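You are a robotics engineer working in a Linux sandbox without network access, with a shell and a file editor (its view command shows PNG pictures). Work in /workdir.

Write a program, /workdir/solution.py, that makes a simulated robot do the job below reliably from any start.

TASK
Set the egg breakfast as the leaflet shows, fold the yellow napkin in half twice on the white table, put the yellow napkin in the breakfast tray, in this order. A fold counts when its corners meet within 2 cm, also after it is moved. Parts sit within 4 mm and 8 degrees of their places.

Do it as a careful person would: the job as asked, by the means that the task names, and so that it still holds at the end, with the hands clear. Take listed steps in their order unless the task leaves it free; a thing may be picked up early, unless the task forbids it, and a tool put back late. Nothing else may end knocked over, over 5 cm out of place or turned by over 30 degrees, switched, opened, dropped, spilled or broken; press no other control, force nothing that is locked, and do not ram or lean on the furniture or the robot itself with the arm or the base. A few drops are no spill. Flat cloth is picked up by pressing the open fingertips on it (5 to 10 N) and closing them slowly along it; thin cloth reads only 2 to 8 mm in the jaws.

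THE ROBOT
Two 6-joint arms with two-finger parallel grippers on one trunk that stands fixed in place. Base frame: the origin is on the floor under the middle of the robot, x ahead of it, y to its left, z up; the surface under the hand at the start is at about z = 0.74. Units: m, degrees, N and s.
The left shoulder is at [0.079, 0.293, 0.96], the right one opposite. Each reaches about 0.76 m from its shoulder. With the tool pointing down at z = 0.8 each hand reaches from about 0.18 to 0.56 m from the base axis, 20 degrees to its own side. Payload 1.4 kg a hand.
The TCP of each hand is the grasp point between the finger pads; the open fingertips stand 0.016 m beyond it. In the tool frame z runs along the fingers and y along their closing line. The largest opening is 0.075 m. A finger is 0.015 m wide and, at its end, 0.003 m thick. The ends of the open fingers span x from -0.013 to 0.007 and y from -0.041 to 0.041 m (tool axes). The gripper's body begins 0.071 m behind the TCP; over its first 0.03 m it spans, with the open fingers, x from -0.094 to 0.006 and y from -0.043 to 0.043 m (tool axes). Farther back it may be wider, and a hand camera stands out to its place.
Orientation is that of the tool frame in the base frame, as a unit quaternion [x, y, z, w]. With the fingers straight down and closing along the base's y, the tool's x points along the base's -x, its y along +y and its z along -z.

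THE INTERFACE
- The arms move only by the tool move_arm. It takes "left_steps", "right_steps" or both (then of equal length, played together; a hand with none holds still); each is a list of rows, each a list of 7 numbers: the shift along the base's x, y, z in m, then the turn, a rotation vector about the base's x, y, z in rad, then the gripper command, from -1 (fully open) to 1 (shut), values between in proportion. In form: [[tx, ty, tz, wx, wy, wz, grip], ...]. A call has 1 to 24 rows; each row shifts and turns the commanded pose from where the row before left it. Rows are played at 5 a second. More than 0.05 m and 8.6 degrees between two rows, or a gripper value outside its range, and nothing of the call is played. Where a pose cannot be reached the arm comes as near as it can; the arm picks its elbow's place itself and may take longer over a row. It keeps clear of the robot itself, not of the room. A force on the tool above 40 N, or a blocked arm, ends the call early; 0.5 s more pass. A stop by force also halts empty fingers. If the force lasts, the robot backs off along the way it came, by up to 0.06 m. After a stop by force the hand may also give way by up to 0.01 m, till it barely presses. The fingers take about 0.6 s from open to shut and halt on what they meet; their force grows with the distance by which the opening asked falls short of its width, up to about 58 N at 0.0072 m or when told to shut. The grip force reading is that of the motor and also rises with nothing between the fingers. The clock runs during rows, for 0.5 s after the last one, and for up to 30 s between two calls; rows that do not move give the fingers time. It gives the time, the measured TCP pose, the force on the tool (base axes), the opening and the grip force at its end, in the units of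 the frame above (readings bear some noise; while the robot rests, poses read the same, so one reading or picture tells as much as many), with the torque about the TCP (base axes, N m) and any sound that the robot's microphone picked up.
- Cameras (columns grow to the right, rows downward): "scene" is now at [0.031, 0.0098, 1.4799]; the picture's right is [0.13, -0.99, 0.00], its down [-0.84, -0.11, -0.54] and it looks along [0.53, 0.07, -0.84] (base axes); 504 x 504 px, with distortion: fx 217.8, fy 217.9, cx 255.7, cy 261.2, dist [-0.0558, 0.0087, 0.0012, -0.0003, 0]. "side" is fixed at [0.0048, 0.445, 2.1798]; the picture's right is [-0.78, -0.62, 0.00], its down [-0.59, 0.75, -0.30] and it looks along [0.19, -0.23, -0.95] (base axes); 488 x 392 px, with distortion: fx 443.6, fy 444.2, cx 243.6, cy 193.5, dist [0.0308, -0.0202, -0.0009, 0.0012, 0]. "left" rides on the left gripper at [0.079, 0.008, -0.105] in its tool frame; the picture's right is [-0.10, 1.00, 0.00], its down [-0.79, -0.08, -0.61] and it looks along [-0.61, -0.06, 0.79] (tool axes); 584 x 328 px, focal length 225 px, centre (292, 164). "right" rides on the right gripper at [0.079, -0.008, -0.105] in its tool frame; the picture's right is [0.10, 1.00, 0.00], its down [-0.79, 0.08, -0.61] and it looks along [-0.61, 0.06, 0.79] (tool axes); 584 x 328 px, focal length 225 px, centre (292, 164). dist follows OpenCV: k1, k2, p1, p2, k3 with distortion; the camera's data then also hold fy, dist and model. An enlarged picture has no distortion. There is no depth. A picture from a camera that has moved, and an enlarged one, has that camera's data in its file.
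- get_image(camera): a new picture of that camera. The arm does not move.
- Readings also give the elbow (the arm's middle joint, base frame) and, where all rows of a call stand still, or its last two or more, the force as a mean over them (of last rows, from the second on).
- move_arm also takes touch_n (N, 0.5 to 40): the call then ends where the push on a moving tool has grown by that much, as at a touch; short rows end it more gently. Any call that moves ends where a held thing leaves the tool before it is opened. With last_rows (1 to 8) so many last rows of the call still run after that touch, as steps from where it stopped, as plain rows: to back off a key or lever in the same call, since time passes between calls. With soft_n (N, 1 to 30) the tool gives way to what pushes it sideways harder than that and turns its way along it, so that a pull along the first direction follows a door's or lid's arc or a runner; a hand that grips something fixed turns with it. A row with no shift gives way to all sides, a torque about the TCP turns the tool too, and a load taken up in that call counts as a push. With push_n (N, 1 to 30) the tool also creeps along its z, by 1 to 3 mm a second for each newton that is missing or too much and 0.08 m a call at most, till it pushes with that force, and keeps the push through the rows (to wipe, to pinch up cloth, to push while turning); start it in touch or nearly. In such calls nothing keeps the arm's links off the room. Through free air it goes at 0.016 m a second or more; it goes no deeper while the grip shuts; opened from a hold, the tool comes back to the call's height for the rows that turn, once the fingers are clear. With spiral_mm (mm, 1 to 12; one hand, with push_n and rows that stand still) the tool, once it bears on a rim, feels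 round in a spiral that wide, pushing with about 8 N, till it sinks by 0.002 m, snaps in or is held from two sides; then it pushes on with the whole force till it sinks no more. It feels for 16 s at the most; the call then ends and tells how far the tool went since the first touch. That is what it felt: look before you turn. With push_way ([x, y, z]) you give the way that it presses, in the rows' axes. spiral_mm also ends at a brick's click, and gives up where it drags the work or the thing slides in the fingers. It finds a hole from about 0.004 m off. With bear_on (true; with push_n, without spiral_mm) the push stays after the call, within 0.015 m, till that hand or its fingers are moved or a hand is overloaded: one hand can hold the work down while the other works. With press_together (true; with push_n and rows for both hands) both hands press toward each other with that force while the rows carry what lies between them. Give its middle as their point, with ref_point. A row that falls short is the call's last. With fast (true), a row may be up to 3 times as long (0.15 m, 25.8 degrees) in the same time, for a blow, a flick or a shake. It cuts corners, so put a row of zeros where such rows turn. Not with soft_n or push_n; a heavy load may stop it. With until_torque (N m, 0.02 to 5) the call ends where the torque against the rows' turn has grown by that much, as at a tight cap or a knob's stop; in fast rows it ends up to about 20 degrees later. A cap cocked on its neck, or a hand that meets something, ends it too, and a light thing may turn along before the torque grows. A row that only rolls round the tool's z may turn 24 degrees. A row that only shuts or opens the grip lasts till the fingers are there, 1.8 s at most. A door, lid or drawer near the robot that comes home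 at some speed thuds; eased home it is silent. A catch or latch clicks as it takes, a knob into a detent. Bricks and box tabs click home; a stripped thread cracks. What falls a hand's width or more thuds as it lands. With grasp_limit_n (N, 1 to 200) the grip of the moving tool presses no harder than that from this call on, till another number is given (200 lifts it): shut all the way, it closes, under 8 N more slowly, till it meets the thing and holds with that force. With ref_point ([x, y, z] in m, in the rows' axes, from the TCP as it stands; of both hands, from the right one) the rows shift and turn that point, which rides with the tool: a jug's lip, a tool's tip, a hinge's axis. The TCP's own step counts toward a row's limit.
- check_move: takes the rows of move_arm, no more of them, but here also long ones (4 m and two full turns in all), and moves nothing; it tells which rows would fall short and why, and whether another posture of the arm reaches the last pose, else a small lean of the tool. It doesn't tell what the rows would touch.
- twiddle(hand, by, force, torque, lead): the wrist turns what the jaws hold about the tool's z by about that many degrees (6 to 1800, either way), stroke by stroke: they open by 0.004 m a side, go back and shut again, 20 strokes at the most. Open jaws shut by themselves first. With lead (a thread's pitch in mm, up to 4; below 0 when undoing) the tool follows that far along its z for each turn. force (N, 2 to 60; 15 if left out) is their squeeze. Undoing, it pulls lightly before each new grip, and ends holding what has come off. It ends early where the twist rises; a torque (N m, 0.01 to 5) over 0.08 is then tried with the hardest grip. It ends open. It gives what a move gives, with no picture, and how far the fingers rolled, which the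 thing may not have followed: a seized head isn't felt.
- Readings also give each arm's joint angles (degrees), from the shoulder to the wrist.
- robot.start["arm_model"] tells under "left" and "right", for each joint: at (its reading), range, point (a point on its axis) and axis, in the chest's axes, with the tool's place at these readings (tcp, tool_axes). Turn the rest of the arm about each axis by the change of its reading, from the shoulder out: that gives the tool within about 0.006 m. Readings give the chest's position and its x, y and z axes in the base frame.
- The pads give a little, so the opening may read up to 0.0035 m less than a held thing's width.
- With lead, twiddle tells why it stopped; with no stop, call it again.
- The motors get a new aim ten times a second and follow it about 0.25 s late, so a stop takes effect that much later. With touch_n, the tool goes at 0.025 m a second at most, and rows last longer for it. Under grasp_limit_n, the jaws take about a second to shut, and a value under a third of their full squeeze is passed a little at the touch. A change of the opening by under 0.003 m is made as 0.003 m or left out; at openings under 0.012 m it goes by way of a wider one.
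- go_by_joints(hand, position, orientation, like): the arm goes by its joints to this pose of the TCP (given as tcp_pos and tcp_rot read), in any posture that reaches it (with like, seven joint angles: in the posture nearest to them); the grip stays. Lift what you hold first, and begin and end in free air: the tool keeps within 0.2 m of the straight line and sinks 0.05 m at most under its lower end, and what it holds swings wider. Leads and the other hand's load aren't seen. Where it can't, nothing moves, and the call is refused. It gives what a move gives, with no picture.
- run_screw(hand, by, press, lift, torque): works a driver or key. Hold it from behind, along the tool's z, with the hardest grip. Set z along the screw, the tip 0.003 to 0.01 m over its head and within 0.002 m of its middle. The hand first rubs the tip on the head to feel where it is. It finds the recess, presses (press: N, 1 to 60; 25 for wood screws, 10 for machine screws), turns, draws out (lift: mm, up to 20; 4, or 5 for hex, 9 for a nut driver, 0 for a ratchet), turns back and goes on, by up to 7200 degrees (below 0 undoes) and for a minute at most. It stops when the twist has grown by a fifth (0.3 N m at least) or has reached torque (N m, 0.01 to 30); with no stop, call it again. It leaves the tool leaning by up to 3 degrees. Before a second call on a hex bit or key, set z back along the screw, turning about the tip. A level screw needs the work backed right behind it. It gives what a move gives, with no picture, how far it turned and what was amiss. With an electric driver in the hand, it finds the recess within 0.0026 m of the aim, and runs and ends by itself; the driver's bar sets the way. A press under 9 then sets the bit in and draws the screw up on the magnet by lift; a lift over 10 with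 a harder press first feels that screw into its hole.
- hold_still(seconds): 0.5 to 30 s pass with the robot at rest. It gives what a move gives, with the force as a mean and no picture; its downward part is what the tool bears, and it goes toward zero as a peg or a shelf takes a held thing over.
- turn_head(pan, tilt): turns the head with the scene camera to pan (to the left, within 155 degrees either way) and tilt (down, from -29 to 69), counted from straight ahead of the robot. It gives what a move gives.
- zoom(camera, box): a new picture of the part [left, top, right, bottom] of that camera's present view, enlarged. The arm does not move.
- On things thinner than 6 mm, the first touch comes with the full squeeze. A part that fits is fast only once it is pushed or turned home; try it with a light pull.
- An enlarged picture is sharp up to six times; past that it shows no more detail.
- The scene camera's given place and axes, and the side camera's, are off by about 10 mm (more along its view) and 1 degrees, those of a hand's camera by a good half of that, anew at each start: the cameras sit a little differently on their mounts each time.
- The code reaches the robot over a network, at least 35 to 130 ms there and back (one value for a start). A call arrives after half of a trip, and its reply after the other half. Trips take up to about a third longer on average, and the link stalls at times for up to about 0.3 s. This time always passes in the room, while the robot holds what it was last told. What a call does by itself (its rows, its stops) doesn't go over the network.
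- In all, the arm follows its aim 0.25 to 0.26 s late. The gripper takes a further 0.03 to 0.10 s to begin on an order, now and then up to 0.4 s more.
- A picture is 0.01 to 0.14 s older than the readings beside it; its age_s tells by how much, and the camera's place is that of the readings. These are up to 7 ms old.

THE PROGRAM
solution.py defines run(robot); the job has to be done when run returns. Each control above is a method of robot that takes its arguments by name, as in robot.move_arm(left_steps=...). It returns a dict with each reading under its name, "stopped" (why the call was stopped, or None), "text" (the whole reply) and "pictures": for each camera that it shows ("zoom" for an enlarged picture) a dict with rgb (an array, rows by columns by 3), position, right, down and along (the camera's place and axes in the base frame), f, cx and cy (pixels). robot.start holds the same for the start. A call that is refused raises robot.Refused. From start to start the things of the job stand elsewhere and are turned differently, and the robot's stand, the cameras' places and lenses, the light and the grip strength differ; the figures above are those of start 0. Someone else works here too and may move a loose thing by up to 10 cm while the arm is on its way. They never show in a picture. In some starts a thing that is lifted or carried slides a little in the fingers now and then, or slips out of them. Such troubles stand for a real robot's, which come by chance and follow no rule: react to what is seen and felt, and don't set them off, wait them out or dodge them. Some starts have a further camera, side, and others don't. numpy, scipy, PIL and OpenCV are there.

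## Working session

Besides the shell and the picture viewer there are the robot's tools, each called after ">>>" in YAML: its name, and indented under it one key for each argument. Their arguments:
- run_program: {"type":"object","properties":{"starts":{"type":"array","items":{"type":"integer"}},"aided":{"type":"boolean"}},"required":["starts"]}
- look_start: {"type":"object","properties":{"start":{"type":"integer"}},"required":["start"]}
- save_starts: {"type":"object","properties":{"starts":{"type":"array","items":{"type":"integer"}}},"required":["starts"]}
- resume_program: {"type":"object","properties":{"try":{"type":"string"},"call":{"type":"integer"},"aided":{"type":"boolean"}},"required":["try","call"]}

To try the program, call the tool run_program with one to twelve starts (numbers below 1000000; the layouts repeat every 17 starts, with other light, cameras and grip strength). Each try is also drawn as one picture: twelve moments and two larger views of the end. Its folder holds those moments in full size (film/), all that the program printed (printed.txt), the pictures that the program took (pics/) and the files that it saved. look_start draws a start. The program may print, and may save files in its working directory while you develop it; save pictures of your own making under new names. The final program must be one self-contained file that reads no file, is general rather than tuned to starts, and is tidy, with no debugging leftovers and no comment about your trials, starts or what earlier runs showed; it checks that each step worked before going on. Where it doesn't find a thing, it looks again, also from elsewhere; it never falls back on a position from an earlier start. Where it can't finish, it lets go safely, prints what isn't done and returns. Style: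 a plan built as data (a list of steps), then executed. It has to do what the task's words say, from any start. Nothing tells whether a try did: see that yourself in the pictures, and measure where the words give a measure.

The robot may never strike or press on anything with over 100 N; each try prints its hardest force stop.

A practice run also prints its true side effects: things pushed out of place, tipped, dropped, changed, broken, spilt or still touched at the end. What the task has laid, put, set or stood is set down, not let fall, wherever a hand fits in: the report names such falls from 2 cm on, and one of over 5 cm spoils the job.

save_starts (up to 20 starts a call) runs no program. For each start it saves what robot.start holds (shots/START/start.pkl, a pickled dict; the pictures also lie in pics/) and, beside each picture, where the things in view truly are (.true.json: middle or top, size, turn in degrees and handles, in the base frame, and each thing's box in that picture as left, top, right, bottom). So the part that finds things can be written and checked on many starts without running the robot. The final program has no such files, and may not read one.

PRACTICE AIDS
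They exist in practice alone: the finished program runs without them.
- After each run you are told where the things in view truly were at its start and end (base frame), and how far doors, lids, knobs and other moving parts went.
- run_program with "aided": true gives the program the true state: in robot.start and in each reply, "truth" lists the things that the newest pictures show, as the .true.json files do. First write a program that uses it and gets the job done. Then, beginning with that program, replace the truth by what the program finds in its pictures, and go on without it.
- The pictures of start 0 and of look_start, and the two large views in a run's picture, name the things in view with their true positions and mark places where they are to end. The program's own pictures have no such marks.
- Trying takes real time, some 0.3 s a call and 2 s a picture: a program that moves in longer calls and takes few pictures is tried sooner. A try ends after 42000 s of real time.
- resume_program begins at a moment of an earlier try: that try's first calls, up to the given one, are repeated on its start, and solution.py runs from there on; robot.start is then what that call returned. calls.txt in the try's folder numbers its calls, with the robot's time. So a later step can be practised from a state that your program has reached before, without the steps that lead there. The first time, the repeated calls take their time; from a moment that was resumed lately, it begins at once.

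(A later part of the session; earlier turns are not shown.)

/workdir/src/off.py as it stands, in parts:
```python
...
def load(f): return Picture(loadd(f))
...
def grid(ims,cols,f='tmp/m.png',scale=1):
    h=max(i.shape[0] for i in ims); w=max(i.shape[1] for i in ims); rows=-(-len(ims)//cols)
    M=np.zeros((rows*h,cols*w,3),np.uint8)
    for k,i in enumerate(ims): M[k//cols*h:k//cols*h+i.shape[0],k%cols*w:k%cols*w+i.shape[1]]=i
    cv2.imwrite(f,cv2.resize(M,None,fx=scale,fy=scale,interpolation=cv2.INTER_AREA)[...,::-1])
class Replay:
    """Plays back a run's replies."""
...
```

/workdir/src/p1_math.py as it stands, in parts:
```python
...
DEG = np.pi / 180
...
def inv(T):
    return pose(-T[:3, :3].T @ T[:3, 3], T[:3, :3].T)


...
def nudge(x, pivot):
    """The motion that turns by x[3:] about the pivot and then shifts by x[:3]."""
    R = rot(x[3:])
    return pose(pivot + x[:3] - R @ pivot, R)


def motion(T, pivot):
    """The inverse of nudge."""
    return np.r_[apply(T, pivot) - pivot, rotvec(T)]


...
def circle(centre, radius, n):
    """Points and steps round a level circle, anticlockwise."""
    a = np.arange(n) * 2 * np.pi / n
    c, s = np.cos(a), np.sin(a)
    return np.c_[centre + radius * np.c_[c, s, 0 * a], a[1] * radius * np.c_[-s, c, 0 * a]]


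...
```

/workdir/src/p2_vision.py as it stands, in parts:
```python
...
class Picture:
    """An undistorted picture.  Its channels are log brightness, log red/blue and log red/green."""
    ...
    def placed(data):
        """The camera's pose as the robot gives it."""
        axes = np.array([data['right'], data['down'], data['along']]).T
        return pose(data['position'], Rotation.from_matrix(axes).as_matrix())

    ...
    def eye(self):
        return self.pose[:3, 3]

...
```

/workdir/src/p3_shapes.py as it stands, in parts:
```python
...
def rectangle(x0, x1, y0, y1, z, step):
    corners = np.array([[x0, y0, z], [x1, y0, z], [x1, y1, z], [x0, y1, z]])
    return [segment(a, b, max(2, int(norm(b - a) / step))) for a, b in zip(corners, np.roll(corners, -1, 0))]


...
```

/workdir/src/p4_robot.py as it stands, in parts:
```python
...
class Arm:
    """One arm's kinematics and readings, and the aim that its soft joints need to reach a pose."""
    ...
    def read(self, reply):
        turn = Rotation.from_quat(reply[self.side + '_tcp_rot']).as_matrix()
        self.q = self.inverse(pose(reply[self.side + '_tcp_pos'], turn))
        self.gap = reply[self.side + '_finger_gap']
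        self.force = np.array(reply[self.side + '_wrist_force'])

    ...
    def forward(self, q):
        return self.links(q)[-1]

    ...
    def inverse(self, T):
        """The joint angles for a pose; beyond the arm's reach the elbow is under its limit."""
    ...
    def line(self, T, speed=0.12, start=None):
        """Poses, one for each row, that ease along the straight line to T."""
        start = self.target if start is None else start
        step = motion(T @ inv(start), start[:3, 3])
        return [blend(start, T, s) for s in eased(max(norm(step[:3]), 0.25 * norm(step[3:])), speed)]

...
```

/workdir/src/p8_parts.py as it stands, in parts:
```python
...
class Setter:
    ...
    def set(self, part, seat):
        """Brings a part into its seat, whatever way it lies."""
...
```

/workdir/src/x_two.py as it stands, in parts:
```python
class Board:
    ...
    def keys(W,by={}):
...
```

```bash
cd /workdir && cat > tmp/lp.sh <<'P'
#!/bin/bash
# lp.sh RUN start from to
awk -v a=$3 -v b=$4 '{n=substr($1,2)+0} n>=a&&n<=b' runs/$1_start$2/log.txt | sed 's/^\[\([0-9]*\) t=\([0-9]*\) r=[0-9]*\]/\1 \2/; s/, /,/g; s/  */ /g' | grep -v "^[0-9]* [0-9]* survey" | cut -c1-${W:-190}
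P
chmod +x tmp/lp.sh; tmp/lp.sh 025 68 17 175
```

```text
17 43 == egg cup
20 65 inspect [0.82] err[-1.4,12.0,-1.0] tilt 1/0 
22 69 follow [0.74] err[-1.6,11.9,0.6] tilt 1/0 tool[3.1,0.6,15.9]
24 70 follow [0.74] err[-1.1,11.9,0.9] tilt 1/0 tool[0.5,-0.5,7.3]
25 72 picked gap 45.6 tilt 40 q [-18,23,138,-23,3,-3] place q [33,68,52,18,1,-1] 
28 80 sight [0.7] T0.68 err[-1.7,1.1,-0.3] tilt 2/1 off[-8.1,-6.5,14.0] 2.2d held[0.2,-0.1,6.2] F[1.1,0.2,1.5] true[8.4,-8.0,14.2]
30 83 sight [0.7] T0.60 err[-2.2,1.6,0.2] tilt 1/1 off[-1.0,-1.2,7.5] 0.7d held[0.7,-0.0,5.1] F[5.0,3.8,-0.8] true[3.8,-2.5,7.2]
32 85 sight [0.75] T0.62 err[-3.5,3.4,0.9] tilt 6/7 off[2.8,1.7,7.3] 5.9d held[-1.1,-0.1,6.8] F[6.4,2.7,-2.6] true[2.8,-2.6,6.2]
34 86 sight [0.8] T0.65 err[-2.7,1.5,0.9] tilt 8/9 off[0.3,0.6,9.3] 7.9d held[0.1,-0.2,5.0] F[3.9,4.7,-2.3] true[3.9,-3.5,8.2]
36 88 sight [0.77] T0.55 err[-1.5,0.8,-0.0] tilt 8/9 off[3.5,1.5,15.5] 8.1d held[1.3,-0.3,3.5] F[-6.4,-2.3,1.1] true[1.5,0.3,15.2]
37 92 done wedge
38 92 sight [0.67] T0.62 err[-0.0,-0.4,1.4] tilt 0/4 off[-2.2,-1.6,2.7] 0.5d held[0.9,-0.3,2.5] F[-8.2,-5.9,3.0] true[1.7,-1.7,1.2]
41 97 check [0.66] T0.72 err[-2.0,0.8,-0.4] tilt 1/0 
41 97 done place
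41 97 RESULT egg cup True [1.5,0.3,0.2] 0 -99 tray [0.46,-0.02]
41 97 == egg cup
45 105 inspect [0.85] err[-1.5,2.7,1.5] tilt 0/0 
47 108 follow [0.82] err[-1.5,2.8,1.2] tilt 1/0 tool[-0.5,-1.2,17.5]
49 110 follow [0.78] err[-1.5,3.2,1.1] tilt 1/0 tool[-4.5,-1.1,7.9]
51 111 follow [0.8] err[-1.9,3.0,1.8] tilt 1/0 tool[1.3,-1.0,7.5]
52 113 picked gap 45.3 tilt 28 q [14,20,131,-1,-3,6] place q [19,54,71,25,1,-2] 
54 119 sight [0.76] T0.70 err[-1.1,1.9,-0.3] tilt 1/0 off[-2.6,-2.0,26.9] 1.4d held[2.7,-0.2,7.8] F[0.3,-0.4,0.7] true[2.9,-4.0,27.2]
56 121 sight [0.69] T0.72 err[-0.4,0.0,0.6] tilt 7/9 off[-0.7,-0.1,6.0] 7.5d held[3.4,-0.3,6.8] F[6.2,3.3,-2.4] true[1.8,-3.1,5.2]
58 122 sight [0.75] T0.68 err[-0.5,0.7,0.5] tilt 8/9 off[2.0,0.9,10.9] 7.6d held[3.1,-0.2,7.2] F[-4.6,-3.6,0.8] true[0.6,-1.2,10.2]
60 123 sight [0.76] T0.69 err[-0.8,1.1,0.4] tilt 8/9 off[4.5,2.1,12.8] 7.7d held[3.0,-0.2,7.3] F[-6.6,-2.6,0.8] true[-0.6,0.7,12.2]
61 128 done wedge
62 128 sight [0.65] T0.69 err[1.8,-0.6,0.1] tilt 0/2 off[-1.4,-1.1,1.4] 0.1d held[3.2,-0.4,7.2] F[-9.8,-2.5,1.4] true[-0.6,-0.6,1.2]
65 133 check [0.87] T0.75 err[1.1,-0.2,1.0] tilt 1/0 
65 133 done place
65 133 RESULT egg cup True [-0.6,-0.6,0.2] 0 21 tray [0.458,-0.021]
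65 133 == salt shaker
69 139 inspect [0.6] err[1.9,-1.8,-1.7] tilt 0/0 
71 143 follow [0.67] err[1.5,-1.7,-1.5] tilt 1/0 tool[-1.6,-0.0,17.6]
73 144 follow [0.64] err[1.7,-2.5,-1.3] tilt 1/0 tool[-1.1,0.4,7.1]
74 146 picked gap 31.0 tilt 35 q [9,41,100,2,1,-1] place q [29,62,58,23,3,-4] 
76 151 sight [0.74] T0.77 err[0.0,1.5,-0.4] tilt 2/0 off[-1.0,0.7,25.2] 1.5d held[0.6,0.0,5.9] F[0.8,-0.1,1.4] true[-0.1,-3.1,25.7]
78 153 sight [0.64] T0.73 err[1.0,0.3,0.7] tilt 9/5 off[-0.3,0.8,7.7] 9.2d held[1.4,-0.3,3.7] F[6.1,4.2,-1.6] true[1.0,-4.0,6.7]
80 155 sight [0.76] T0.73 err[1.9,-1.2,0.4] tilt 9/5 off[5.1,1.9,14.4] 8.8d held[2.1,-0.2,2.8] F[-7.0,-4.7,1.3] true[-1.9,2.7,13.7]
81 159 done wedge
82 159 sight [0.9] T0.74 err[2.8,-1.2,0.9] tilt 2/5 off[-1.2,-0.6,2.6] 1.6d held[2.4,-0.3,2.7] F[-6.2,-3.5,3.6] true[-2.6,0.6,1.7]
85 164 check [0.71] T0.76 err[1.2,-0.5,-0.7] tilt 2/0 
85 164 done place
85 164 RESULT salt shaker True [-0.5,-0.2,0.7] 0 30 tray [0.453,-0.023]
85 164 == pepper shaker
89 172 inspect [0.66] err[3.2,-7.7,-2.2] tilt 1/0 
91 176 follow [0.68] err[3.0,-7.8,-1.6] tilt 1/0 tool[6.7,1.2,17.9]
93 178 follow [0.66] err[3.4,-7.7,-1.3] tilt 1/0 tool[1.3,-2.2,8.8]
95 179 follow [0.71] err[3.2,-7.2,-1.3] tilt 1/0 tool[-4.1,0.4,9.1]
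97 180 follow [0.66] err[3.1,-7.7,-1.4] tilt 1/0 tool[0.7,-0.1,7.5]
98 182 picked gap 31.0 tilt 29 q [1,43,92,14,2,-2] place q [23,62,55,35,11,-20] 
100 187 sight [0.79] T0.65 err[-0.2,0.9,-0.7] tilt 1/2 off[-2.7,-0.3,23.0] 0.9d held[1.1,-0.4,6.9] F[0.0,0.2,1.1] true[0.3,-3.5,23.7]
102 189 sight [0.76] T0.58 err[2.1,-3.5,1.9] tilt 7/6 off[-1.3,-2.9,9.7] 7.1d held[1.6,-0.2,6.2] F[8.1,4.0,-2.0] true[2.9,-0.2,7.7]
104 191 sight [0.57,0.61] T0.56 err[5.7,-7.8,-1.1] tilt 3/7 off[-6.5,-6.1,9.6] 3.1d held[4.4,-0.2,6.7] F[-0.4,-0.2,1.1] true[-0.3,1.5,10.7]
106 193 sight [0.63] T0.65 err[5.0,-2.2,-3.5] tilt 4/15 off[6.3,0.6,10.2] 3.8d held[4.8,-0.5,9.1] F[5.9,1.8,-2.5] true[-7.0,6.7,13.7]
108 195 sight [0.57] T0.69 err[8.6,-5.3,-5.1] tilt 3/21 off[-2.4,-2.8,8.6] 2.8d held[8.7,-0.8,6.1] F[5.2,2.9,-3.3] true[-5.4,1.8,13.7]
110 196 sight [0.57] T0.64 err[9.9,-5.4,-5.8] tilt 8/27 off[3.3,0.3,12.1] 7.6d held[9.9,-1.5,4.7] F[4.8,2.5,-2.7] true[-8.8,5.5,17.7]
111 201 done wedge
112 201 sight [0.64] T0.60 err[11.0,-9.7,-5.4] tilt 0/19 off[-6.6,-1.6,3.3] 0.3d held[9.3,-1.8,5.4] F[-5.8,-3.9,4.8] true[-8.6,3.5,8.7]
114 203 sight [0.59] T0.65 err[8.9,-4.2,-4.8] tilt 0/19 off[-1.7,0.6,12.8] 0.4d held[8.6,-1.9,6.2] F[-0.3,0.1,-3.8] true[-9.5,2.4,17.7]
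116 205 sight [0.6] T0.64 err[10.3,-4.3,-5.5] tilt 8/27 off[3.4,1.1,11.4] 8.1d held[9.5,-1.8,5.2] F[5.6,2.5,-3.6] true[-9.7,4.3,16.7]
118 206 sight [0.62] T0.61 err[8.3,-2.4,-5.5] tilt 9/27 off[7.8,2.9,13.4] 8.6d held[8.1,-1.6,6.7] F[-5.0,-2.4,0.8] true[-9.9,6.3,18.7]
120 208 sight [0.57] T0.62 err[8.9,-3.2,-5.6] tilt 8/26 off[4.8,1.1,13.3] 8.1d held[9.0,-1.6,5.8] F[3.2,2.0,-4.7] true[-8.7,4.5,18.7]
121 212 done wedge
122 212 sight [0.54] T0.61 err[9.1,-7.4,-4.1] tilt 3/19 off[-5.3,3.0,4.6] 2.7d held[7.4,-1.8,6.7] F[-5.5,-3.8,6.3] true[-10.3,1.2,8.7]
124 214 sight [0.58] T0.63 err[2.8,0.1,-3.5] tilt 7/19 off[-1.0,10.9,10.3] 6.6d held[4.4,-1.8,8.9] F[0.7,-1.0,-2.3] true[-10.7,-3.8,13.7]
126 215 sight [0.58] T0.72 err[9.1,-2.1,-4.2] tilt 4/20 off[-4.1,-3.2,9.5] 3.5d held[7.9,-2.2,7.2] F[6.1,1.9,-2.9] true[-5.8,-3.2,13.7]
128 217 sight [0.59] T0.63 err[3.5,0.4,-4.9] tilt 8/26 off[8.7,6.4,14.0] 7.8d held[4.9,-1.8,10.4] F[-0.5,0.1,2.1] true[-8.7,4.5,18.7]
130 219 sight [0.63] T0.81 err[8.3,-2.5,-5.6] tilt 6/25 off[-3.2,-4.7,2.2] 6.3d held[7.7,-2.2,7.4] F[5.9,2.8,-2.4] true[-1.8,-2.7,7.7]
132 220 sight [0.63] T0.63 err[9.0,-2.4,-5.9] tilt 8/27 off[2.5,0.4,17.0] 8.3d held[9.2,-2.0,5.8] F[0.8,-1.4,-3.6] true[-7.4,1.6,22.7]
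134 222 sight [0.59] T0.60 err[10.6,-3.1,-6.9] tilt 9/27 off[6.1,2.3,16.1] 9.0d held[10.1,-2.0,4.7] F[-6.1,-3.0,2.1] true[-11.8,5.1,22.7]
135 226 done wedge
136 226 sight [0.65] T0.60 err[11.2,-6.2,-5.4] tilt 1/19 off[-6.3,-2.1,3.3] 0.8d held[9.4,-2.2,5.5] F[-6.3,-4.5,6.2] true[-8.2,0.5,8.7]
138 228 sight [0.62] T0.68 err[8.8,-2.9,-5.0] tilt 1/19 off[-2.6,-1.1,12.7] 0.6d held[8.9,-2.6,6.1] F[0.4,-0.3,-3.7] true[-7.2,0.6,17.7]
140 230 sight [0.62] T0.62 err[9.8,-2.6,-6.6] tilt 8/26 off[1.1,0.1,12.3] 7.7d held[9.7,-2.6,5.2] F[4.4,0.5,-2.3] true[-8.2,0.5,18.7]
142 232 sight [0.58] T0.63 err[5.2,-0.2,-5.9] tilt 8/26 off[5.0,8.2,9.0] 8.3d held[6.6,-2.3,8.5] F[-4.9,-2.5,1.1] true[-11.3,1.1,14.7]
144 233 sight [0.69] T0.83 err[7.7,-1.1,-5.8] tilt 7/25 off[-0.7,-0.0,8.0] 6.6d held[7.4,-2.3,7.9] F[2.4,1.1,-2.8] true[-5.9,-2.2,13.7]
146 235 sight [0.57] T0.70 err[6.9,-0.4,-5.7] tilt 9/27 off[7.0,3.0,15.3] 8.6d held[7.1,-2.2,8.1] F[0.0,-0.6,-2.9] true[-8.6,3.5,20.7]
147 239 done wedge
148 239 sight [0.61] T0.65 err[7.7,-3.5,-5.2] tilt 1/18 off[-7.4,-4.1,2.4] 1.1d held[6.9,-2.3,8.4] F[-4.1,-2.7,4.4] true[-2.8,-2.9,7.7]
151 244 check [0.45] T0.59 err[1.6,-0.4,-6.4] tilt 12/23 
151 244 done place
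151 244 RESULT pepper shaker False [1.0,-0.4,4.7] 23 49 tray [0.453,-0.023]
151 244 == pepper shaker
155 250 follow [0.43] err[2.2,-6.0,-7.0] tilt 12/23 tool[16.5,7.4,61.2]
157 254 follow [0.48] err[1.6,-5.5,-5.6] tilt 12/23 tool[-0.5,-1.6,14.2]
159 256 follow [0.49] err[2.5,-4.3,-5.5] tilt 12/23 tool[1.6,-0.2,8.3]
160 258 picked gap 31.0 tilt 40 q [19,57,69,24,29,-46] place q [23,62,56,35,10,-20] 
162 261 sight [0.65] T0.69 err[-0.9,0.8,-4.5] tilt 1/9 off[3.9,1.1,26.2] 1.2d held[0.3,-0.2,8.2] F[-1.4,-1.1,1.6] true[-0.4,2.5,30.7]
164 263 sight [0.55] T0.73 err[-0.8,1.2,-5.7] tilt 4/16 off[-0.3,-1.1,7.0] 4.1d held[0.8,-0.3,9.4] F[7.5,2.5,-2.2] true[2.3,-3.3,12.7]
166 265 sight [0.57] T0.65 err[-2.6,2.7,-4.4] tilt 10/20 off[6.9,3.6,12.7] 10.4d held[-0.6,-0.2,9.9] F[4.4,2.4,-2.5] true[1.0,-0.4,16.7]
167 269 done wedge
168 269 sight [0.7] T0.48 err[1.7,-3.7,-6.5] tilt 4/8 off[-15.5,-8.9,2.2] 4.3d held[-0.0,-1.0,10.2] F[3.7,1.1,3.9] true[7.1,-9.7,8.7]
171 274 check [0.53] T0.64 err[12.6,-9.1,6.0] tilt 1/74 
171 274 done place
171 274 RESULT pepper shaker False [-15.3,8.7,-4.3] 74 33 tray [0.453,-0.023]
171 274 == brown boiled egg
175 282 inspect [0.25,0.23,0.27,0.23] err[-0.2,-15.5,3.2] tilt 0/0 
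175 282 TROUBLE pick the brown boiled egg is not where it was seen
175 282 done give_up
175 282 RESULT brown boiled egg False [428.3,-33.1,-33.1] 0 -66 tray [0.453,-0.023]
175 282 == brown boiled egg
```

```bash
cd /workdir && cat tmp/fine.py; cat > tmp/jl.py <<'P'
import sys; sys.path.insert(0,'/workdir/src')
from off import *
def table(d,side='right'):
    R=Replay(d); a=Arm(side,R.start); cmd=a.forward(a.q); out=[]; q0=a.q; c0=a.q
    for k,(name,arg,r) in enumerate(R.log):
        if name!='move_arm' or side+'_steps' not in arg: continue
        cs=[]
        for w in arg[side+'_steps']: cmd=nudge(np.array(w[:6]),cmd[:3,3])@cmd; cs.append(a.inverse(cmd))
        a.read(r)
        if r['stopped'] or "robot's body" in r['text']: return out
        out.append(dict(k=k,cs=np.array(cs),q=a.q,q0=q0,c0=c0,F=np.array(r[side+'_wrist_force']),rep=np.radians(r[side+'_joint angles']),t=r['t'])); q0=a.q; c0=cs[-1]
    return out
if __name__=='__main__':
    for e in table(sys.argv[1]):
        if int(sys.argv[2])<=e['k']<=int(sys.argv[3]):
            f=lambda v:' '.join(f'{x/DEG:6.2f}' for x in v)
            print(e['k'],len(e['cs']),'q',' '.join(f'{x/DEG:.0f}' for x in e['q'][1:4]),'| dcmd',f(e['cs'][-1]-e['c0']),'| dq',f(e['q']-e['q0']),'| trail',f(e['cs'][-1]-e['q']))
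P
python3 tmp/jl.py runs/025_start68 18 110
```

```text
import sys; sys.path.insert(0,'/workdir/src')
from off import *
def series(d):
    R=Replay(d); arm=Arm('right',R.start); aim=arm.forward(arm.q); out=[]
    for k,(name,args,r) in enumerate(R.log):
        if 'right_tcp_pos' not in r: continue
        q0=arm.q.copy(); a0=arm.inverse(aim); arm.read(r)
        if name=='move_arm' and 'right_steps' in args:
            for row in args['right_steps']: aim=nudge(np.array(row[:6]),aim[:3,3])@aim
            if r['stopped']: break
            out.append((k,len(args['right_steps']),a0,arm.inverse(aim),q0,arm.q.copy(),arm.force.copy()))
        elif np.abs(arm.q-q0).max()>.01*DEG: out.append((k,0,a0,a0,q0,arm.q.copy(),arm.force.copy()))
    return out
if __name__=='__main__':
    a,b=int(sys.argv[2]),int(sys.argv[3])
    for k,n,a0,a1,q0,q1,F in series(sys.argv[1]):
        if a<=k<=b: print(k,n,'dcmd',((a1-a0)/DEG).round(2).tolist(),'dq',((q1-q0)/DEG).round(2).tolist(),'lag',((a1-q1)/DEG).round(2).tolist(),F[2])
18 15 q -1 141 -2 | dcmd  55.85 -16.22  59.46 -81.28  -0.77   1.92 | dq  54.96 -15.47  58.42 -80.18  -0.17   1.59 | trail   0.41  -0.50   0.32  -0.65  -0.19  -0.05
19 4 q 5 144 -12 | dcmd   0.26   6.44   3.33  -9.02  -0.08  -0.61 | dq   0.32   5.47   3.19  -9.14  -0.02  -0.42 | trail   0.35   0.47   0.45  -0.52  -0.24  -0.24
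21 9 q 20 139 -21 | dcmd  -1.51  15.81  -5.88  -9.77   5.19  -5.60 | dq  -1.38  15.38  -4.69  -9.77   4.74  -6.04 | trail   0.22   0.91  -0.73  -0.52   0.21   0.21
23 3 q 22 138 -22 | dcmd   0.05   2.24  -0.60  -1.28   0.64   0.35 | dq   0.07   2.32  -0.92  -1.08   0.30   0.28 | trail   0.20   0.82  -0.42  -0.73   0.55   0.27
25 2 q 23 138 -23 | dcmd  -0.00   0.00  -0.00   0.00   0.00  -0.00 | dq   0.04   0.20   0.10  -0.26   0.23   0.00 | trail   0.16   0.63  -0.52  -0.46   0.33   0.27
26 18 q 34 89 15 | dcmd  24.15  11.38 -49.22  38.66  -1.75   1.25 | dq  24.35  11.64 -49.23  37.83  -1.20   1.65 | trail  -0.04   0.37  -0.51   0.36  -0.23  -0.13
27 17 q 66 49 23 | dcmd  26.76  32.06 -38.57   6.15  -1.28   1.25 | dq  26.59  31.73 -39.79   8.02  -1.15   0.89 | trail   0.13   0.69   0.71  -1.51  -0.36   0.23
29 7 q 61 67 1 | dcmd  -1.12  -6.79  17.85 -22.15   1.70   0.56 | dq  -0.66  -5.21  17.53 -22.08   1.06   0.48 | trail  -0.33  -0.89   1.03  -1.57   0.28   0.31
31 6 q 58 78 -15 | dcmd   1.06  -3.12  10.86 -15.27  -1.12  -1.01 | dq   0.54  -2.75  11.17 -15.62  -0.64  -0.39 | trail   0.19  -1.26   0.72  -1.22  -0.20  -0.30
33 3 q 57 81 -18 | dcmd  -0.97  -0.97   2.64  -3.77   0.99   0.98 | dq  -0.41  -0.92   3.01  -3.87   0.44   0.23 | trail  -0.38  -1.31   0.35  -1.13   0.36   0.44
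35 3 q 57 80 -17 | dcmd   0.00   1.97  -2.28   2.08  -0.71  -1.02 | dq  -0.04   0.06  -1.43   1.07  -0.07  -0.24 | trail  -0.33   0.59  -0.50  -0.12  -0.29  -0.33
37 17 q 61 68 -1 | dcmd   1.04   5.14 -10.45  18.26  -0.16  -0.07 | dq   0.49   4.18 -11.59  16.22  -0.28  -0.40 | trail   0.22   1.55   0.63   1.92  -0.17  -0.00
39 4 q 61 68 -2 | dcmd  -0.25  -2.22   0.30  -3.32   0.19   0.08 | dq  -0.04  -0.09  -0.10  -0.43  -0.18   0.05 | trail   0.00  -0.58   1.03  -0.97   0.20   0.03
40 9 q 50 78 -1 | dcmd  -0.70 -11.93   9.66   1.99   0.35  -0.56 | dq  -0.30 -11.30  10.16   1.02   0.16  -0.10 | trail  -0.40  -1.21   0.53  -0.01   0.40  -0.43
42 3 q 48 76 3 | dcmd   0.00  -2.20  -2.68   3.88  -0.00   0.00 | dq  -0.03  -2.03  -2.03   3.97  -0.00  -0.03 | trail  -0.37  -1.38  -0.11  -0.09   0.40  -0.40
43 12 q 2 130 17 | dcmd -19.95 -44.87  54.54  13.93  -2.56   3.06 | dq -19.68 -45.52  54.07  13.34  -2.29   2.70 | trail  -0.64  -0.73   0.36   0.49   0.13  -0.04
44 4 q 7 134 9 | dcmd  -0.22   6.25   3.47  -8.54   0.32  -0.37 | dq  -0.84   4.92   3.49  -7.65   0.16  -0.28 | trail  -0.02   0.61   0.34  -0.40   0.29  -0.13
46 9 q 18 133 0 | dcmd   0.87  10.57  -1.49  -8.62  -2.12   4.78 | dq   1.10  10.39  -1.17  -8.71  -2.11   4.83 | trail  -0.25   0.80   0.02  -0.31   0.28  -0.18
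48 3 q 20 132 -1 | dcmd   0.06   2.17  -0.98  -1.78  -0.76   0.77 | dq   0.02   2.39  -0.47  -1.16  -0.23   0.47 | trail  -0.21   0.58  -0.49  -0.93  -0.25   0.13
50 2 q 20 132 -1 | dcmd   0.03  -1.49  -0.08  -0.34  -0.31   0.04 | dq   0.09  -0.10  -0.41  -0.53  -0.21  -0.01 | trail  -0.27  -0.81  -0.16  -0.74  -0.34   0.18
52 2 q 20 131 -1 | dcmd  -0.00   0.00   0.00  -0.00   0.00  -0.00 | dq  -0.05   0.05  -0.26   0.10   0.01  -0.05 | trail  -0.23  -0.87   0.10  -0.84  -0.35   0.23
53 24 q 52 69 29 | dcmd   6.56  33.30 -62.40  30.57   4.99  -8.64 | dq   6.08  31.84 -62.81  30.71   4.25  -8.21 | trail   0.25   0.60   0.51  -0.98   0.40  -0.20
55 6 q 47 86 8 | dcmd  -1.05  -6.58  16.88 -20.90   0.86   0.69 | dq  -0.57  -4.70  17.36 -21.32   0.96   0.31 | trail  -0.23  -1.29   0.03  -0.55   0.30   0.18
57 3 q 47 85 9 | dcmd   0.89   1.69  -1.79   2.04  -0.70  -0.08 | dq   0.38  -0.08  -0.99   1.21  -0.22  -0.06 | trail   0.27   0.49  -0.78   0.28  -0.18   0.15
59 2 q 47 84 10 | dcmd  -0.03  -0.02  -0.27  -0.07  -0.04  -0.53 | dq   0.06   0.23  -0.74   0.29  -0.10  -0.23 | trail   0.18   0.23  -0.31  -0.07  -0.12  -0.15
61 17 q 53 72 24 | dcmd  -0.85   7.28 -11.87  17.36   0.07   0.06 | dq  -0.49   6.14 -12.14  14.50   0.26  -0.18 | trail  -0.17   1.37  -0.03   2.79  -0.30   0.09
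63 4 q 53 73 24 | dcmd   0.18  -2.18   0.57  -3.57   0.36   0.00 | dq  -0.01  -0.30   0.79  -0.50  -0.02   0.10 | trail   0.02  -0.51  -0.26  -0.28   0.08  -0.01
64 9 q 44 75 29 | dcmd  -0.68  -9.37   2.71   6.65   0.43  -0.45 | dq  -0.36  -8.85   2.23   5.56   0.10  -0.13 | trail  -0.29  -1.02   0.23   0.81   0.41  -0.33
66 2 q 44 73 33 | dcmd   0.00  -0.97  -2.43   2.79  -0.00   0.00 | dq  -0.07  -0.59  -2.08   3.51   0.03  -0.03 | trail  -0.22  -1.40  -0.13   0.09   0.39  -0.30
67 7 q 26 102 14 | dcmd  -9.19 -16.87  29.44 -19.68  -5.09   6.73 | dq  -9.00 -17.44  29.08 -19.14  -4.66   5.96 | trail  -0.41  -0.82   0.23  -0.45  -0.04   0.47
68 4 q 30 105 8 | dcmd  -0.13   5.08   2.87  -5.77   0.08   0.28 | dq  -0.13   3.69   2.42  -5.26   0.13   0.43 | trail  -0.41   0.56   0.69  -0.97  -0.09   0.31
70 9 q 39 101 3 | dcmd  -0.18   9.49  -4.83  -5.10   3.66  -5.62 | dq  -0.74   9.14  -3.53  -5.18   3.47  -5.50 | trail   0.14   0.91  -0.61  -0.89   0.10   0.19
72 3 q 41 100 2 | dcmd   0.15   1.85  -1.15  -0.97  -0.09  -0.72 | dq   0.07   2.05  -1.37  -0.77  -0.09  -0.20 | trail   0.22   0.72  -0.39  -1.09   0.10  -0.34
74 2 q 41 100 2 | dcmd   0.00   0.00   0.00   0.00  -0.00   0.00 | dq  -0.06  -0.02  -0.01  -0.22   0.17  -0.13 | trail   0.28   0.74  -0.38  -0.88  -0.07  -0.20
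75 20 q 60 56 27 | dcmd  19.90  19.04 -43.04  24.90   2.94  -2.53 | dq  20.11  18.89 -43.39  24.86   2.15  -2.47 | trail   0.08   0.89  -0.03  -0.84   0.71  -0.26
77 5 q 56 71 11 | dcmd  -0.98  -5.73  14.44 -16.74   0.11   0.02 | dq  -0.52  -3.80  14.47 -16.44   0.49  -0.01 | trail  -0.38  -1.03  -0.06  -1.13   0.34  -0.23
79 3 q 57 67 14 | dcmd   1.03   3.36  -5.33   5.29  -1.04  -0.28 | dq   0.26   1.29  -4.01   3.24  -0.14  -0.28 | trail   0.39   1.03  -1.38   0.92  -0.57  -0.23
81 17 q 67 46 35 | dcmd   0.18  10.79 -19.66  22.63  -0.42  -0.03 | dq   0.53   9.85 -20.78  20.77  -1.02  -0.23 | trail   0.04   1.97  -0.27   2.78   0.03  -0.04
83 4 q 67 47 34 | dcmd  -0.10  -2.46   0.64  -3.48   0.03   0.03 | dq  -0.10   0.14   1.07  -0.69   0.02  -0.04 | trail   0.04  -0.62  -0.70  -0.01   0.04   0.03
84 9 q 58 53 38 | dcmd  -0.81  -9.88   6.37   4.69   0.52  -0.58 | dq  -0.47  -9.86   6.17   3.85   0.09  -0.19 | trail  -0.29  -0.64  -0.50   0.83   0.46  -0.36
86 3 q 57 49 42 | dcmd   0.00  -0.85  -5.03   4.66  -0.00   0.00 | dq  -0.08  -0.92  -4.02   4.42   0.08  -0.11 | trail  -0.21  -0.57  -1.51   1.06   0.39  -0.24
87 10 q 31 92 26 | dcmd -27.55 -26.45  44.84 -17.54  -3.76   6.00 | dq -27.23 -25.94  42.91 -16.16  -3.26   5.85 | trail  -0.53  -1.08   0.43  -0.31  -0.11  -0.09
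88 4 q 33 96 21 | dcmd  -0.21   4.05   3.87  -5.29   0.31  -0.34 | dq  -0.32   2.51   3.66  -5.09   0.15  -0.15 | trail  -0.43   0.46   0.64  -0.51   0.05  -0.28
90 8 q 41 93 14 | dcmd   0.79   8.44  -3.94  -6.70   1.16  -2.55 | dq  -0.08   8.15  -2.56  -7.01   1.52  -2.87 | trail   0.43   0.75  -0.74  -0.20  -0.31   0.03
92 4 q 43 93 13 | dcmd   0.19   1.63  -0.12  -0.73  -0.07   0.20 | dq   0.37   1.35   0.04  -0.92  -0.13   0.09 | trail   0.25   1.03  -0.89  -0.01  -0.25   0.14
94 2 q 43 93 14 | dcmd  -1.22   0.19  -0.10   1.85  -0.03   0.05 | dq  -0.60   0.29  -0.37   1.50  -0.08  -0.03 | trail  -0.37   0.92  -0.62   0.34  -0.20   0.22
96 2 q 43 92 14 | dcmd   1.11   0.10  -0.06  -1.62   0.92   0.10 | dq   0.38   0.24  -0.32  -0.87   0.35   0.13 | trail   0.36   0.78  -0.37  -0.41   0.37   0.19
98 2 q 43 92 14 | dcmd   0.00  -0.00   0.00   0.00  -0.00   0.00 | dq  -0.02  -0.03  -0.02   0.06   0.26  -0.07 | trail   0.38   0.81  -0.34  -0.47   0.11   0.26
99 21 q 60 53 40 | dcmd  22.23  17.01 -38.88  25.97   9.32 -18.80 | dq  22.47  16.82 -39.05  26.02   8.70 -17.98 | trail   0.14   1.00  -0.17  -0.53   0.73  -0.56
101 6 q 53 72 20 | dcmd  -1.44  -8.75  19.13 -20.63   1.13   0.88 | dq  -1.14  -6.63  18.92 -20.11   1.26  -0.01 | trail  -0.16  -1.12   0.04  -1.04   0.61   0.33
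103 3 q 54 72 20 | dcmd   1.32   2.44  -1.90   0.82  -1.66   0.18 | dq   0.90   0.09  -0.50   0.00  -0.97   0.25 | trail   0.26   1.22  -1.36  -0.22  -0.09   0.25
105 6 q 50 83 3 | dcmd  -1.87  -5.99  12.40 -16.82   4.45   1.24 | dq  -1.27  -3.76  11.15 -16.10   3.54   1.18 | trail  -0.34  -1.01  -0.10  -0.94   0.82   0.31
107 5 q 47 92 -9 | dcmd  -1.17  -2.97   9.75 -12.70   3.58   1.39 | dq  -1.12  -2.74   9.50 -12.35   3.64   1.22 | trail  -0.38  -1.24   0.15  -1.29   0.76   0.48
109 5 q 46 97 -19 | dcmd  -0.30  -0.60   5.00 -10.03   1.33   0.97 | dq  -0.35  -0.64   4.77  -9.77   1.34   1.33 | trail  -0.32  -1.20   0.38  -1.54   0.75   0.12
```

```bash
cd /workdir && cat > tmp/jl2.py <<'P'
exec(open('tmp/jl.py').read().split("if __name__")[0])
import matplotlib; matplotlib.use('Agg'); import matplotlib.pyplot as plt
D={}
for d in sorted(glob.glob('runs/025_start*')):
    D[d]=table(d); 
    L=open(d+'/log.txt').read().split('\n'); bad=set()
    for l in L:
        if 'done wedge' in l or 'done lower' in l: k=int(l[1:].split()[0]); bad|={k}
    for e in D[d]: e['bad']=e['k'] in bad
pickle.dump(D,open('tmp/jl.pkl','wb'))
P
python3 -c "import matplotlib; print(matplotlib.__version__)"; sed -i '/import matplotlib/d' tmp/jl2.py; time python3 tmp/jl2.py
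```

```text
Traceback (most recent call last):
  File "<string>", line 1, in <module>
    import matplotlib; print(matplotlib.__version__)
    ^^^^^^^^^^^^^^^^^
ModuleNotFoundError: No module named 'matplotlib'

real	0m2.800s
user	0m2.845s
sys	0m0.099s
```

```bash
cd /workdir && cat > tmp/plt.py <<'P'
import numpy as np, cv2
COL=[(230,25,75),(60,180,75),(0,130,200),(245,130,48),(145,30,180),(70,200,200),(240,50,230),(128,128,0),(0,0,128),(128,0,0),(0,128,128),(90,90,90)]
def scatter(sets,xr,yr,title='',w=420,h=300,gx=None,gy=None):
    im=np.full((h,w,3),255,np.uint8); f=lambda x,y:(int((x-xr[0])/(xr[1]-xr[0])*w),int((yr[1]-y)/(yr[1]-yr[0])*h))
    if gx:
        for x in np.arange(np.ceil(xr[0]/gx)*gx,xr[1],gx): cv2.line(im,f(x,yr[0]),f(x,yr[1]),(0,0,0) if abs(x)<1e-9 else (220,220,220)); cv2.putText(im,f'{x:.3g}',(f(x,0)[0]+2,h-3),0,.3,(0,0,0))
    if gy:
        for y in np.arange(np.ceil(yr[0]/gy)*gy,yr[1],gy): cv2.line(im,f(xr[0],y),f(xr[1],y),(0,0,0) if abs(y)<1e-9 else (220,220,220)); cv2.putText(im,f'{y:.3g}',(2,f(0,y)[1]-2),0,.3,(0,0,0))
    for k,(xs,ys) in enumerate(sets):
        for x,y in zip(xs,ys): cv2.circle(im,f(np.clip(x,*xr),np.clip(y,*yr)),2,COL[k%12],-1)
    cv2.putText(im,title,(30,14),0,.45,(0,0,0)); cv2.rectangle(im,(0,0),(w-1,h-1),(0,0,0)); return im
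P
cat > tmp/jl3.py <<'P'
import sys; sys.path.insert(0,'/workdir/src'); sys.path.insert(0,'/workdir/tmp')
from off import *; from plt import *
D=pickle.load(open('tmp/jl.pkl','rb')); ims=[]
for j in range(6):
    sets=[]
    for d,E in D.items():
        xs=[];ys=[]
        for e in E:
            if e['bad']: continue
            st=np.diff(np.vstack([e['c0'],e['cs']]),axis=0)[:,j]/DEG
            if len(st)<4 or abs(st[-1])>1e-3 or abs(e['q'][j]-e['q0'][j])<1*DEG: continue
            v=st[-2]; xs.append(np.sign(v)*np.sqrt(abs(v))); ys.append((e['cs'][-1,j]-e['q'][j])/DEG)
        sets.append((xs,ys))
    ims.append(scatter(sets,(-2.2,2.2),(-2,2),f'j{j+1} trail vs sqrt(last step)',gx=.5,gy=.5))
grid(ims,3)
P
python3 tmp/jl3.py
```

```text
(no output)
```

View /workdir/tmp/m.png

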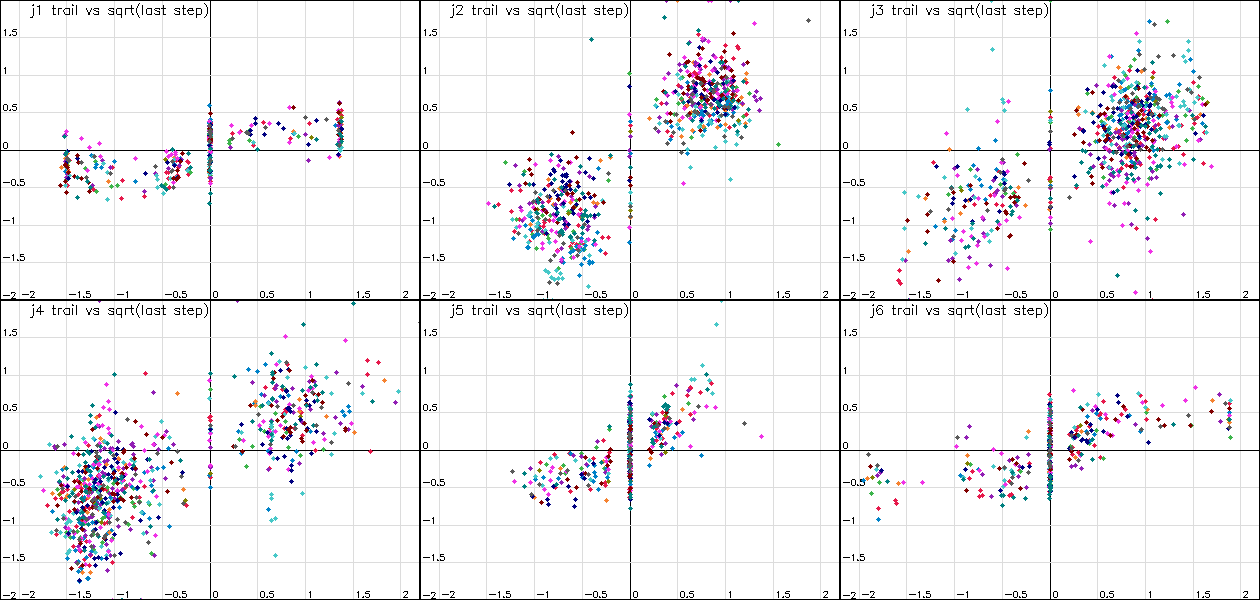

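```bash
cd /workdir && cat > tmp/jl4.py <<'P'
import sys; sys.path.insert(0,'/workdir/src'); sys.path.insert(0,'/workdir/tmp')
from off import *; from plt import *
D=pickle.load(open('tmp/jl.pkl','rb')); S=[[] for j in range(6)]; S2=[[] for j in range(6)]
for d,E in D.items():
    R=Replay(d); a=Arm('right',R.start); rows=[]
    for e in E:
        if e['bad']: continue
        r=R.log[e['k']][2]; T=a.forward(e['q']); J=np.array([motion(a.forward(e['q']+1e-5*s)@inv(T),T[:3,3]) for s in np.eye(6)])/1e-5
        tau=J@np.r_[r['right_wrist_force'],r['right_torque']]; e['tau']=tau; rows.append(np.r_[tau,(e['cs'][-1]-e['q'])/DEG,e['q']/DEG])
    rows=np.array(rows)
    for j in range(6): S[j].append((-rows[:,j]/a.STIFFNESS[j]/DEG,rows[:,6+j])); S2[j].append((rows[:,12+j],-rows[:,j]/a.STIFFNESS[j]/DEG))
pickle.dump(D,open('tmp/jl.pkl','wb'))
grid([scatter(S[j],(-2.2,2.2),(-2,2),f'j{j+1} trail vs -tau/kp',gx=.5,gy=.5) for j in range(6)]+[scatter(S2[j],r,(-2,2),f'j{j+1} -tau/kp vs q',gx=20,gy=.5) for j,r in ((1,(-10,80)),(2,(30,160)),(3,(-40,80)))],3)
P
python3 tmp/jl4.py
```

```text
(no output)
```

View /workdir/tmp/m.png

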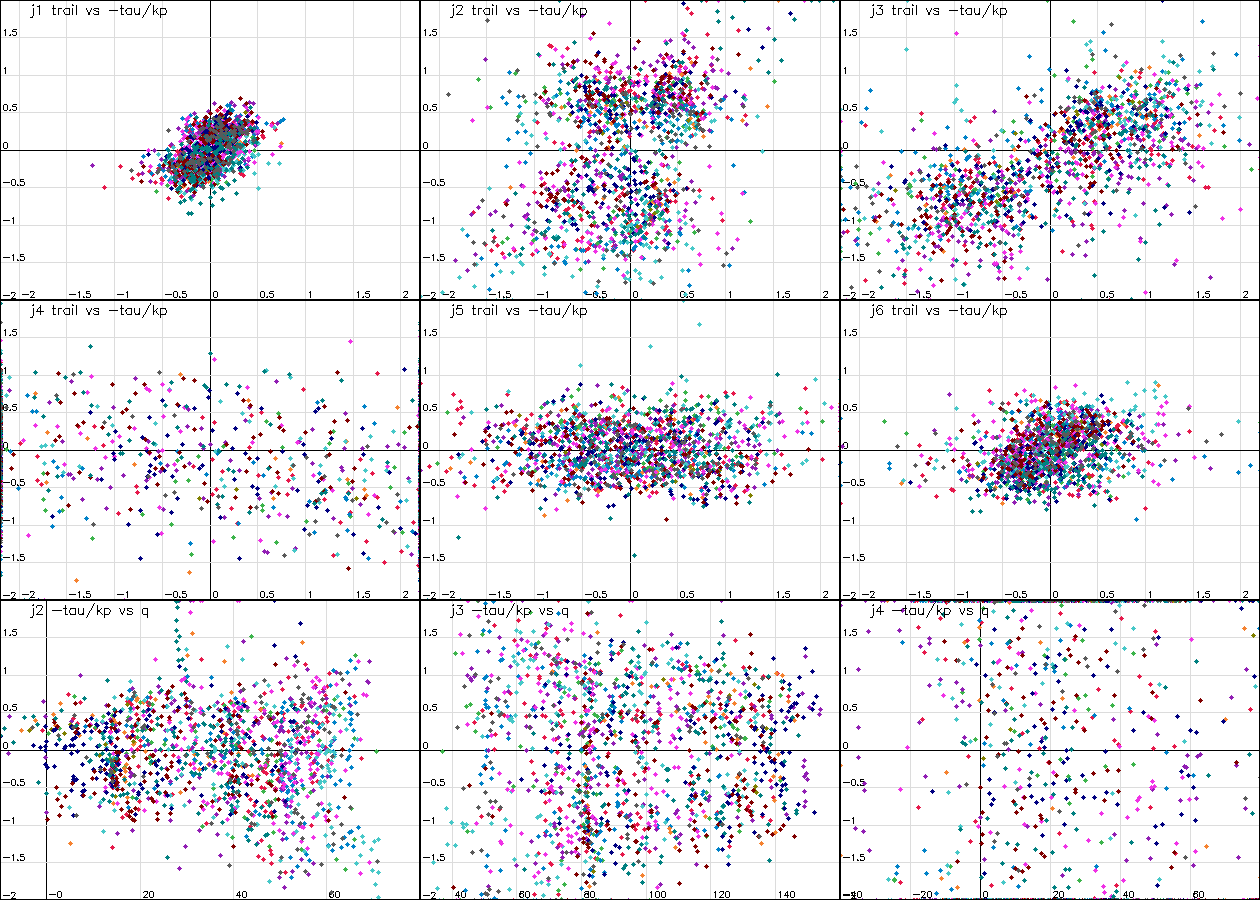

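```bash
cd /workdir && cat > tmp/jl5.py <<'P'
import sys; sys.path.insert(0,'/workdir/src'); sys.path.insert(0,'/workdir/tmp')
from off import *; from plt import *
D=pickle.load(open('tmp/jl.pkl','rb')); A=[];B=[];C=[]
for d,E in D.items():
    R=Replay(d); a=Arm('right',R.start)
    for e in E:
        n=R.log[e['k']+1] if e['k']+1<len(R.log) else None
        if n and n[0]=='zoom' and n[1]['camera']=='right':
            qc=a.inverse(Picture.placed(n[2]['pictures']['zoom'])@inv(a.mount)); e['qc']=qc
            A.append((e['q']-qc)/DEG); B.append(np.r_[e['rep'][[0,1,3,4,5,6]],qc]/DEG); T=a.forward(qc); C.append(motion(a.forward(e['q'])@inv(T),T[:3,3])*1e3)
A=np.array(A);B=np.array(B);C=np.array(C); print(A.mean(0),A.std(0),np.median(abs(A),0)); print(C.std(0),np.median(abs(C),0)); print(B[:5]); print(n[2].keys(),R.log[5][2].keys())
print([R.log[k][2].get('right_tcp_rot') for k in range(20,26)],[R.log[k][2].get('right_tcp_pos') for k in range(20,26)])
k=[e['k'] for e in E if 'qc' in e][3]; print(R.log[k][2]['text']); print(R.log[k+1][2])
pickle.dump(D,open('tmp/jl.pkl','wb'))
P
python3 tmp/jl5.py
```

```text
[-0.    0.12 -0.28  0.13 -0.01 -0.03] [0.08 0.15 0.27 0.19 0.09 0.09] [0.04 0.13 0.27 0.15 0.06 0.06]
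[0.57 0.47 0.4  1.17 1.3  1.14] [0.8  0.32 0.26 0.83 0.91 0.76]
[[-16.4    4.6  144.1  -11.8   91.9    2.4  -16.38   4.57 144.39 -12.19  -1.79   2.46]
 [-17.7   20.1  139.2  -21.3   87.2   -3.6  -17.74  20.08 139.45 -21.64   2.91  -3.56]
 [-17.7   22.4  138.4  -22.6   86.9   -3.3  -17.67  22.4  138.68 -23.     3.18  -3.33]
 [ 33.3   65.8   49.7   22.9   89.1   -0.7   33.34  65.36  50.82  22.23   0.97  -0.69]
 [ 32.6   60.7   67.     1.    87.9   -0.2   32.65  60.41  67.83   0.43   2.15  -0.2 ]]
dict_keys(['stopped', 't', 'left_tcp_pos', 'left_tcp_rot', 'left_wrist_force', 'left_torque', 'left_finger_gap', 'left_gripper_force', 'left_joint angles', 'left_elbow', 'right_tcp_pos', 'right_tcp_rot', 'right_wrist_force', 'right_torque', 'right_finger_gap', 'right_gripper_force', 'right_joint angles', 'right_elbow', "right joints allow a turn about the tool's z of", 'chest position', 'chest axes', 'head pan, tilt', 'stopped in row 13 (right hand)', 'truth', 'pictures', 'text']) dict_keys(['stopped', '2.40 times; it has an f, cx and cy of its own', 'truth', 'pictures', 'text'])
[[0.274, 0.906, -0.114, 0.302], None, [0.274, 0.905, -0.118, 0.303], None, [0.275, 0.905, -0.12, 0.302], [0.097, 0.944, -0.055, 0.31]] [[0.4742, -0.6184, 0.7999], None, [0.4759, -0.6205, 0.7891], None, [0.4764, -0.6208, 0.789], [0.6006, -0.43, 0.8702]]
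t: 78.5
left_tcp_pos: [0.1487, 0.5895, 1.0084]
left_tcp_rot: [-0.589, 0.808, 0.022, 0.023]
left_wrist_force: [0.6, 0.3, -0.9]
left_torque: [0.02, 0.06, 0.03]
left_finger_gap: 0.0751
left_gripper_force: 0.0
left_joint angles: [-72.7, 13.5, 0.0, 82.4, 80.5, 90.5, -0.5]
left_elbow: [0.084, 0.378, 1.2171]
right_tcp_pos: [0.6315, -0.1596, 0.8175]
right_tcp_rot: [-0.106, 0.944, 0.022, 0.312]
right_wrist_force: [0.5, -0.8, 1.1]
right_torque: [-0.02, 0.04, 0.05]
right_finger_gap: 0.0452
right_gripper_force: 29.3
right_joint angles: [14.4, 56.1, 0.0, 63.8, 23.7, 92.4, 0.8]
right_elbow: [0.292, -0.2399, 1.1069]
right joints allow a turn about the tool's z of: [120.0, -120.0]
chest position: [-0.0, 0.0001, 0.9599]
chest axes: [[1.0, 0.0, 0.0], [0.0, 1.0, 0.0], [0.0, 0.0, 1.0]]
head pan, tilt: [-9.5, 60.8]
{'stopped': None, '1.71 times; it has an f, cx and cy of its own': '', 'truth': [{'name': 'breakfast tray', 'centre': [0.495, -0.242, 0.751], 'size': [0.24, 0.344, 0.022], 'yaw': -92.0, 'tilt': 0, 'foot_top_z': [0.74, 0.762]}, {'name': 'egg cup', 'centre': [0.439, -0.506, 0.765], 'size': [0.047, 0.047, 0.042], 'yaw': 89.0, 'tilt': 0, 'foot_top_z': [0.744, 0.786]}, {'name': 'brown boiled egg', 'centre': [0.508, -0.494, 0.776], 'size': [0.042, 0.042, 0.057], 'yaw': -90.0, 'tilt': 0, 'foot_top_z': [0.748, 0.804]}, {'name': 'egg cup', 'centre': [0.631, -0.167, 0.791], 'size': [0.047, 0.047, 0.042], 'yaw': 178.0, 'tilt': 1, 'foot_top_z': [0.769, 0.812]}, {'name': 'white boiled egg', 'centre': [0.508, -0.426, 0.776], 'size': [0.042, 0.042, 0.057], 'yaw': -90.0, 'tilt': 0, 'foot_top_z': [0.748, 0.804]}, {'name': 'salt shaker', 'centre': [0.583, -0.426, 0.772], 'size': [0.032, 0.032, 0.056], 'yaw': -90.0, 'tilt': 0, 'foot_top_z': [0.744, 0.8]}, {'name': 'pepper shaker', 'centre': [0.583,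 -0.494, 0.772], 'size': [0.032, 0.032, 0.056], 'yaw': -90.0, 'tilt': 0, 'foot_top_z': [0.744, 0.8]}, {'name': 'wooden egg spoon', 'centre': [0.353, -0.461, 0.756], 'size': [0.113, 0.023, 0.007], 'yaw': -90.0, 'tilt': 0, 'foot_top_z': [0.753, 0.76]}, {'name': 'yellow napkin', 'centre': [0.473, 0.112, 0.742], 'corners': [[0.267, -0.033, 0.74], [0.623, -0.089, 0.74], [0.678, 0.26, 0.74], [0.321, 0.312, 0.74]], 'top_z': 0.758, 'own_corners': [[0.623, -0.089, 0.74], [0.678, 0.26, 0.74], [0.321, 0.312, 0.74], [0.267, -0.033, 0.74]], 'lies_open': 1.0}, {'name': 'white table', 'top': [0.596, -0.39, 0.74], 'size': [1.4, 0.68], 'yaw': 90.0}, {'name': 'breakfast tray', 'top': [0.437, -0.24, 0.746], 'size': [0.224, 0.214], 'yaw': -92.0}, {'name': 'leaflet', 'centre': [0.807, -0.169, 0.873], 'size': [0.42, 0.193, 0.265], 'yaw': -88.0, 'tilt': 0, 'foot_top_z': [0.74, 1.005]}, {'name': 'egg cup tray', 'centre': [0.458, -0.46, 0.748], 'size': [0.138, 0.32, 0.016], 'yaw': -90.0, 'tilt': 0, 'foot_top_z': [0.74, 0.756]}], 'pictures': {'zoom': {'position': array([ 0.51, -0.19,  0.85]), 'right': array([-0.29,  0.95, -0.08]), 'down': array([0.24, 0.16, 0.96]), 'along': array([ 0.93,  0.25, -0.28]), 'f': 385.0, 'cx': 284.3, 'cy': 280.9, 'age_s': 0.112}}, 'text': '1.71 times; it has an f, cx and cy of its own'}
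```

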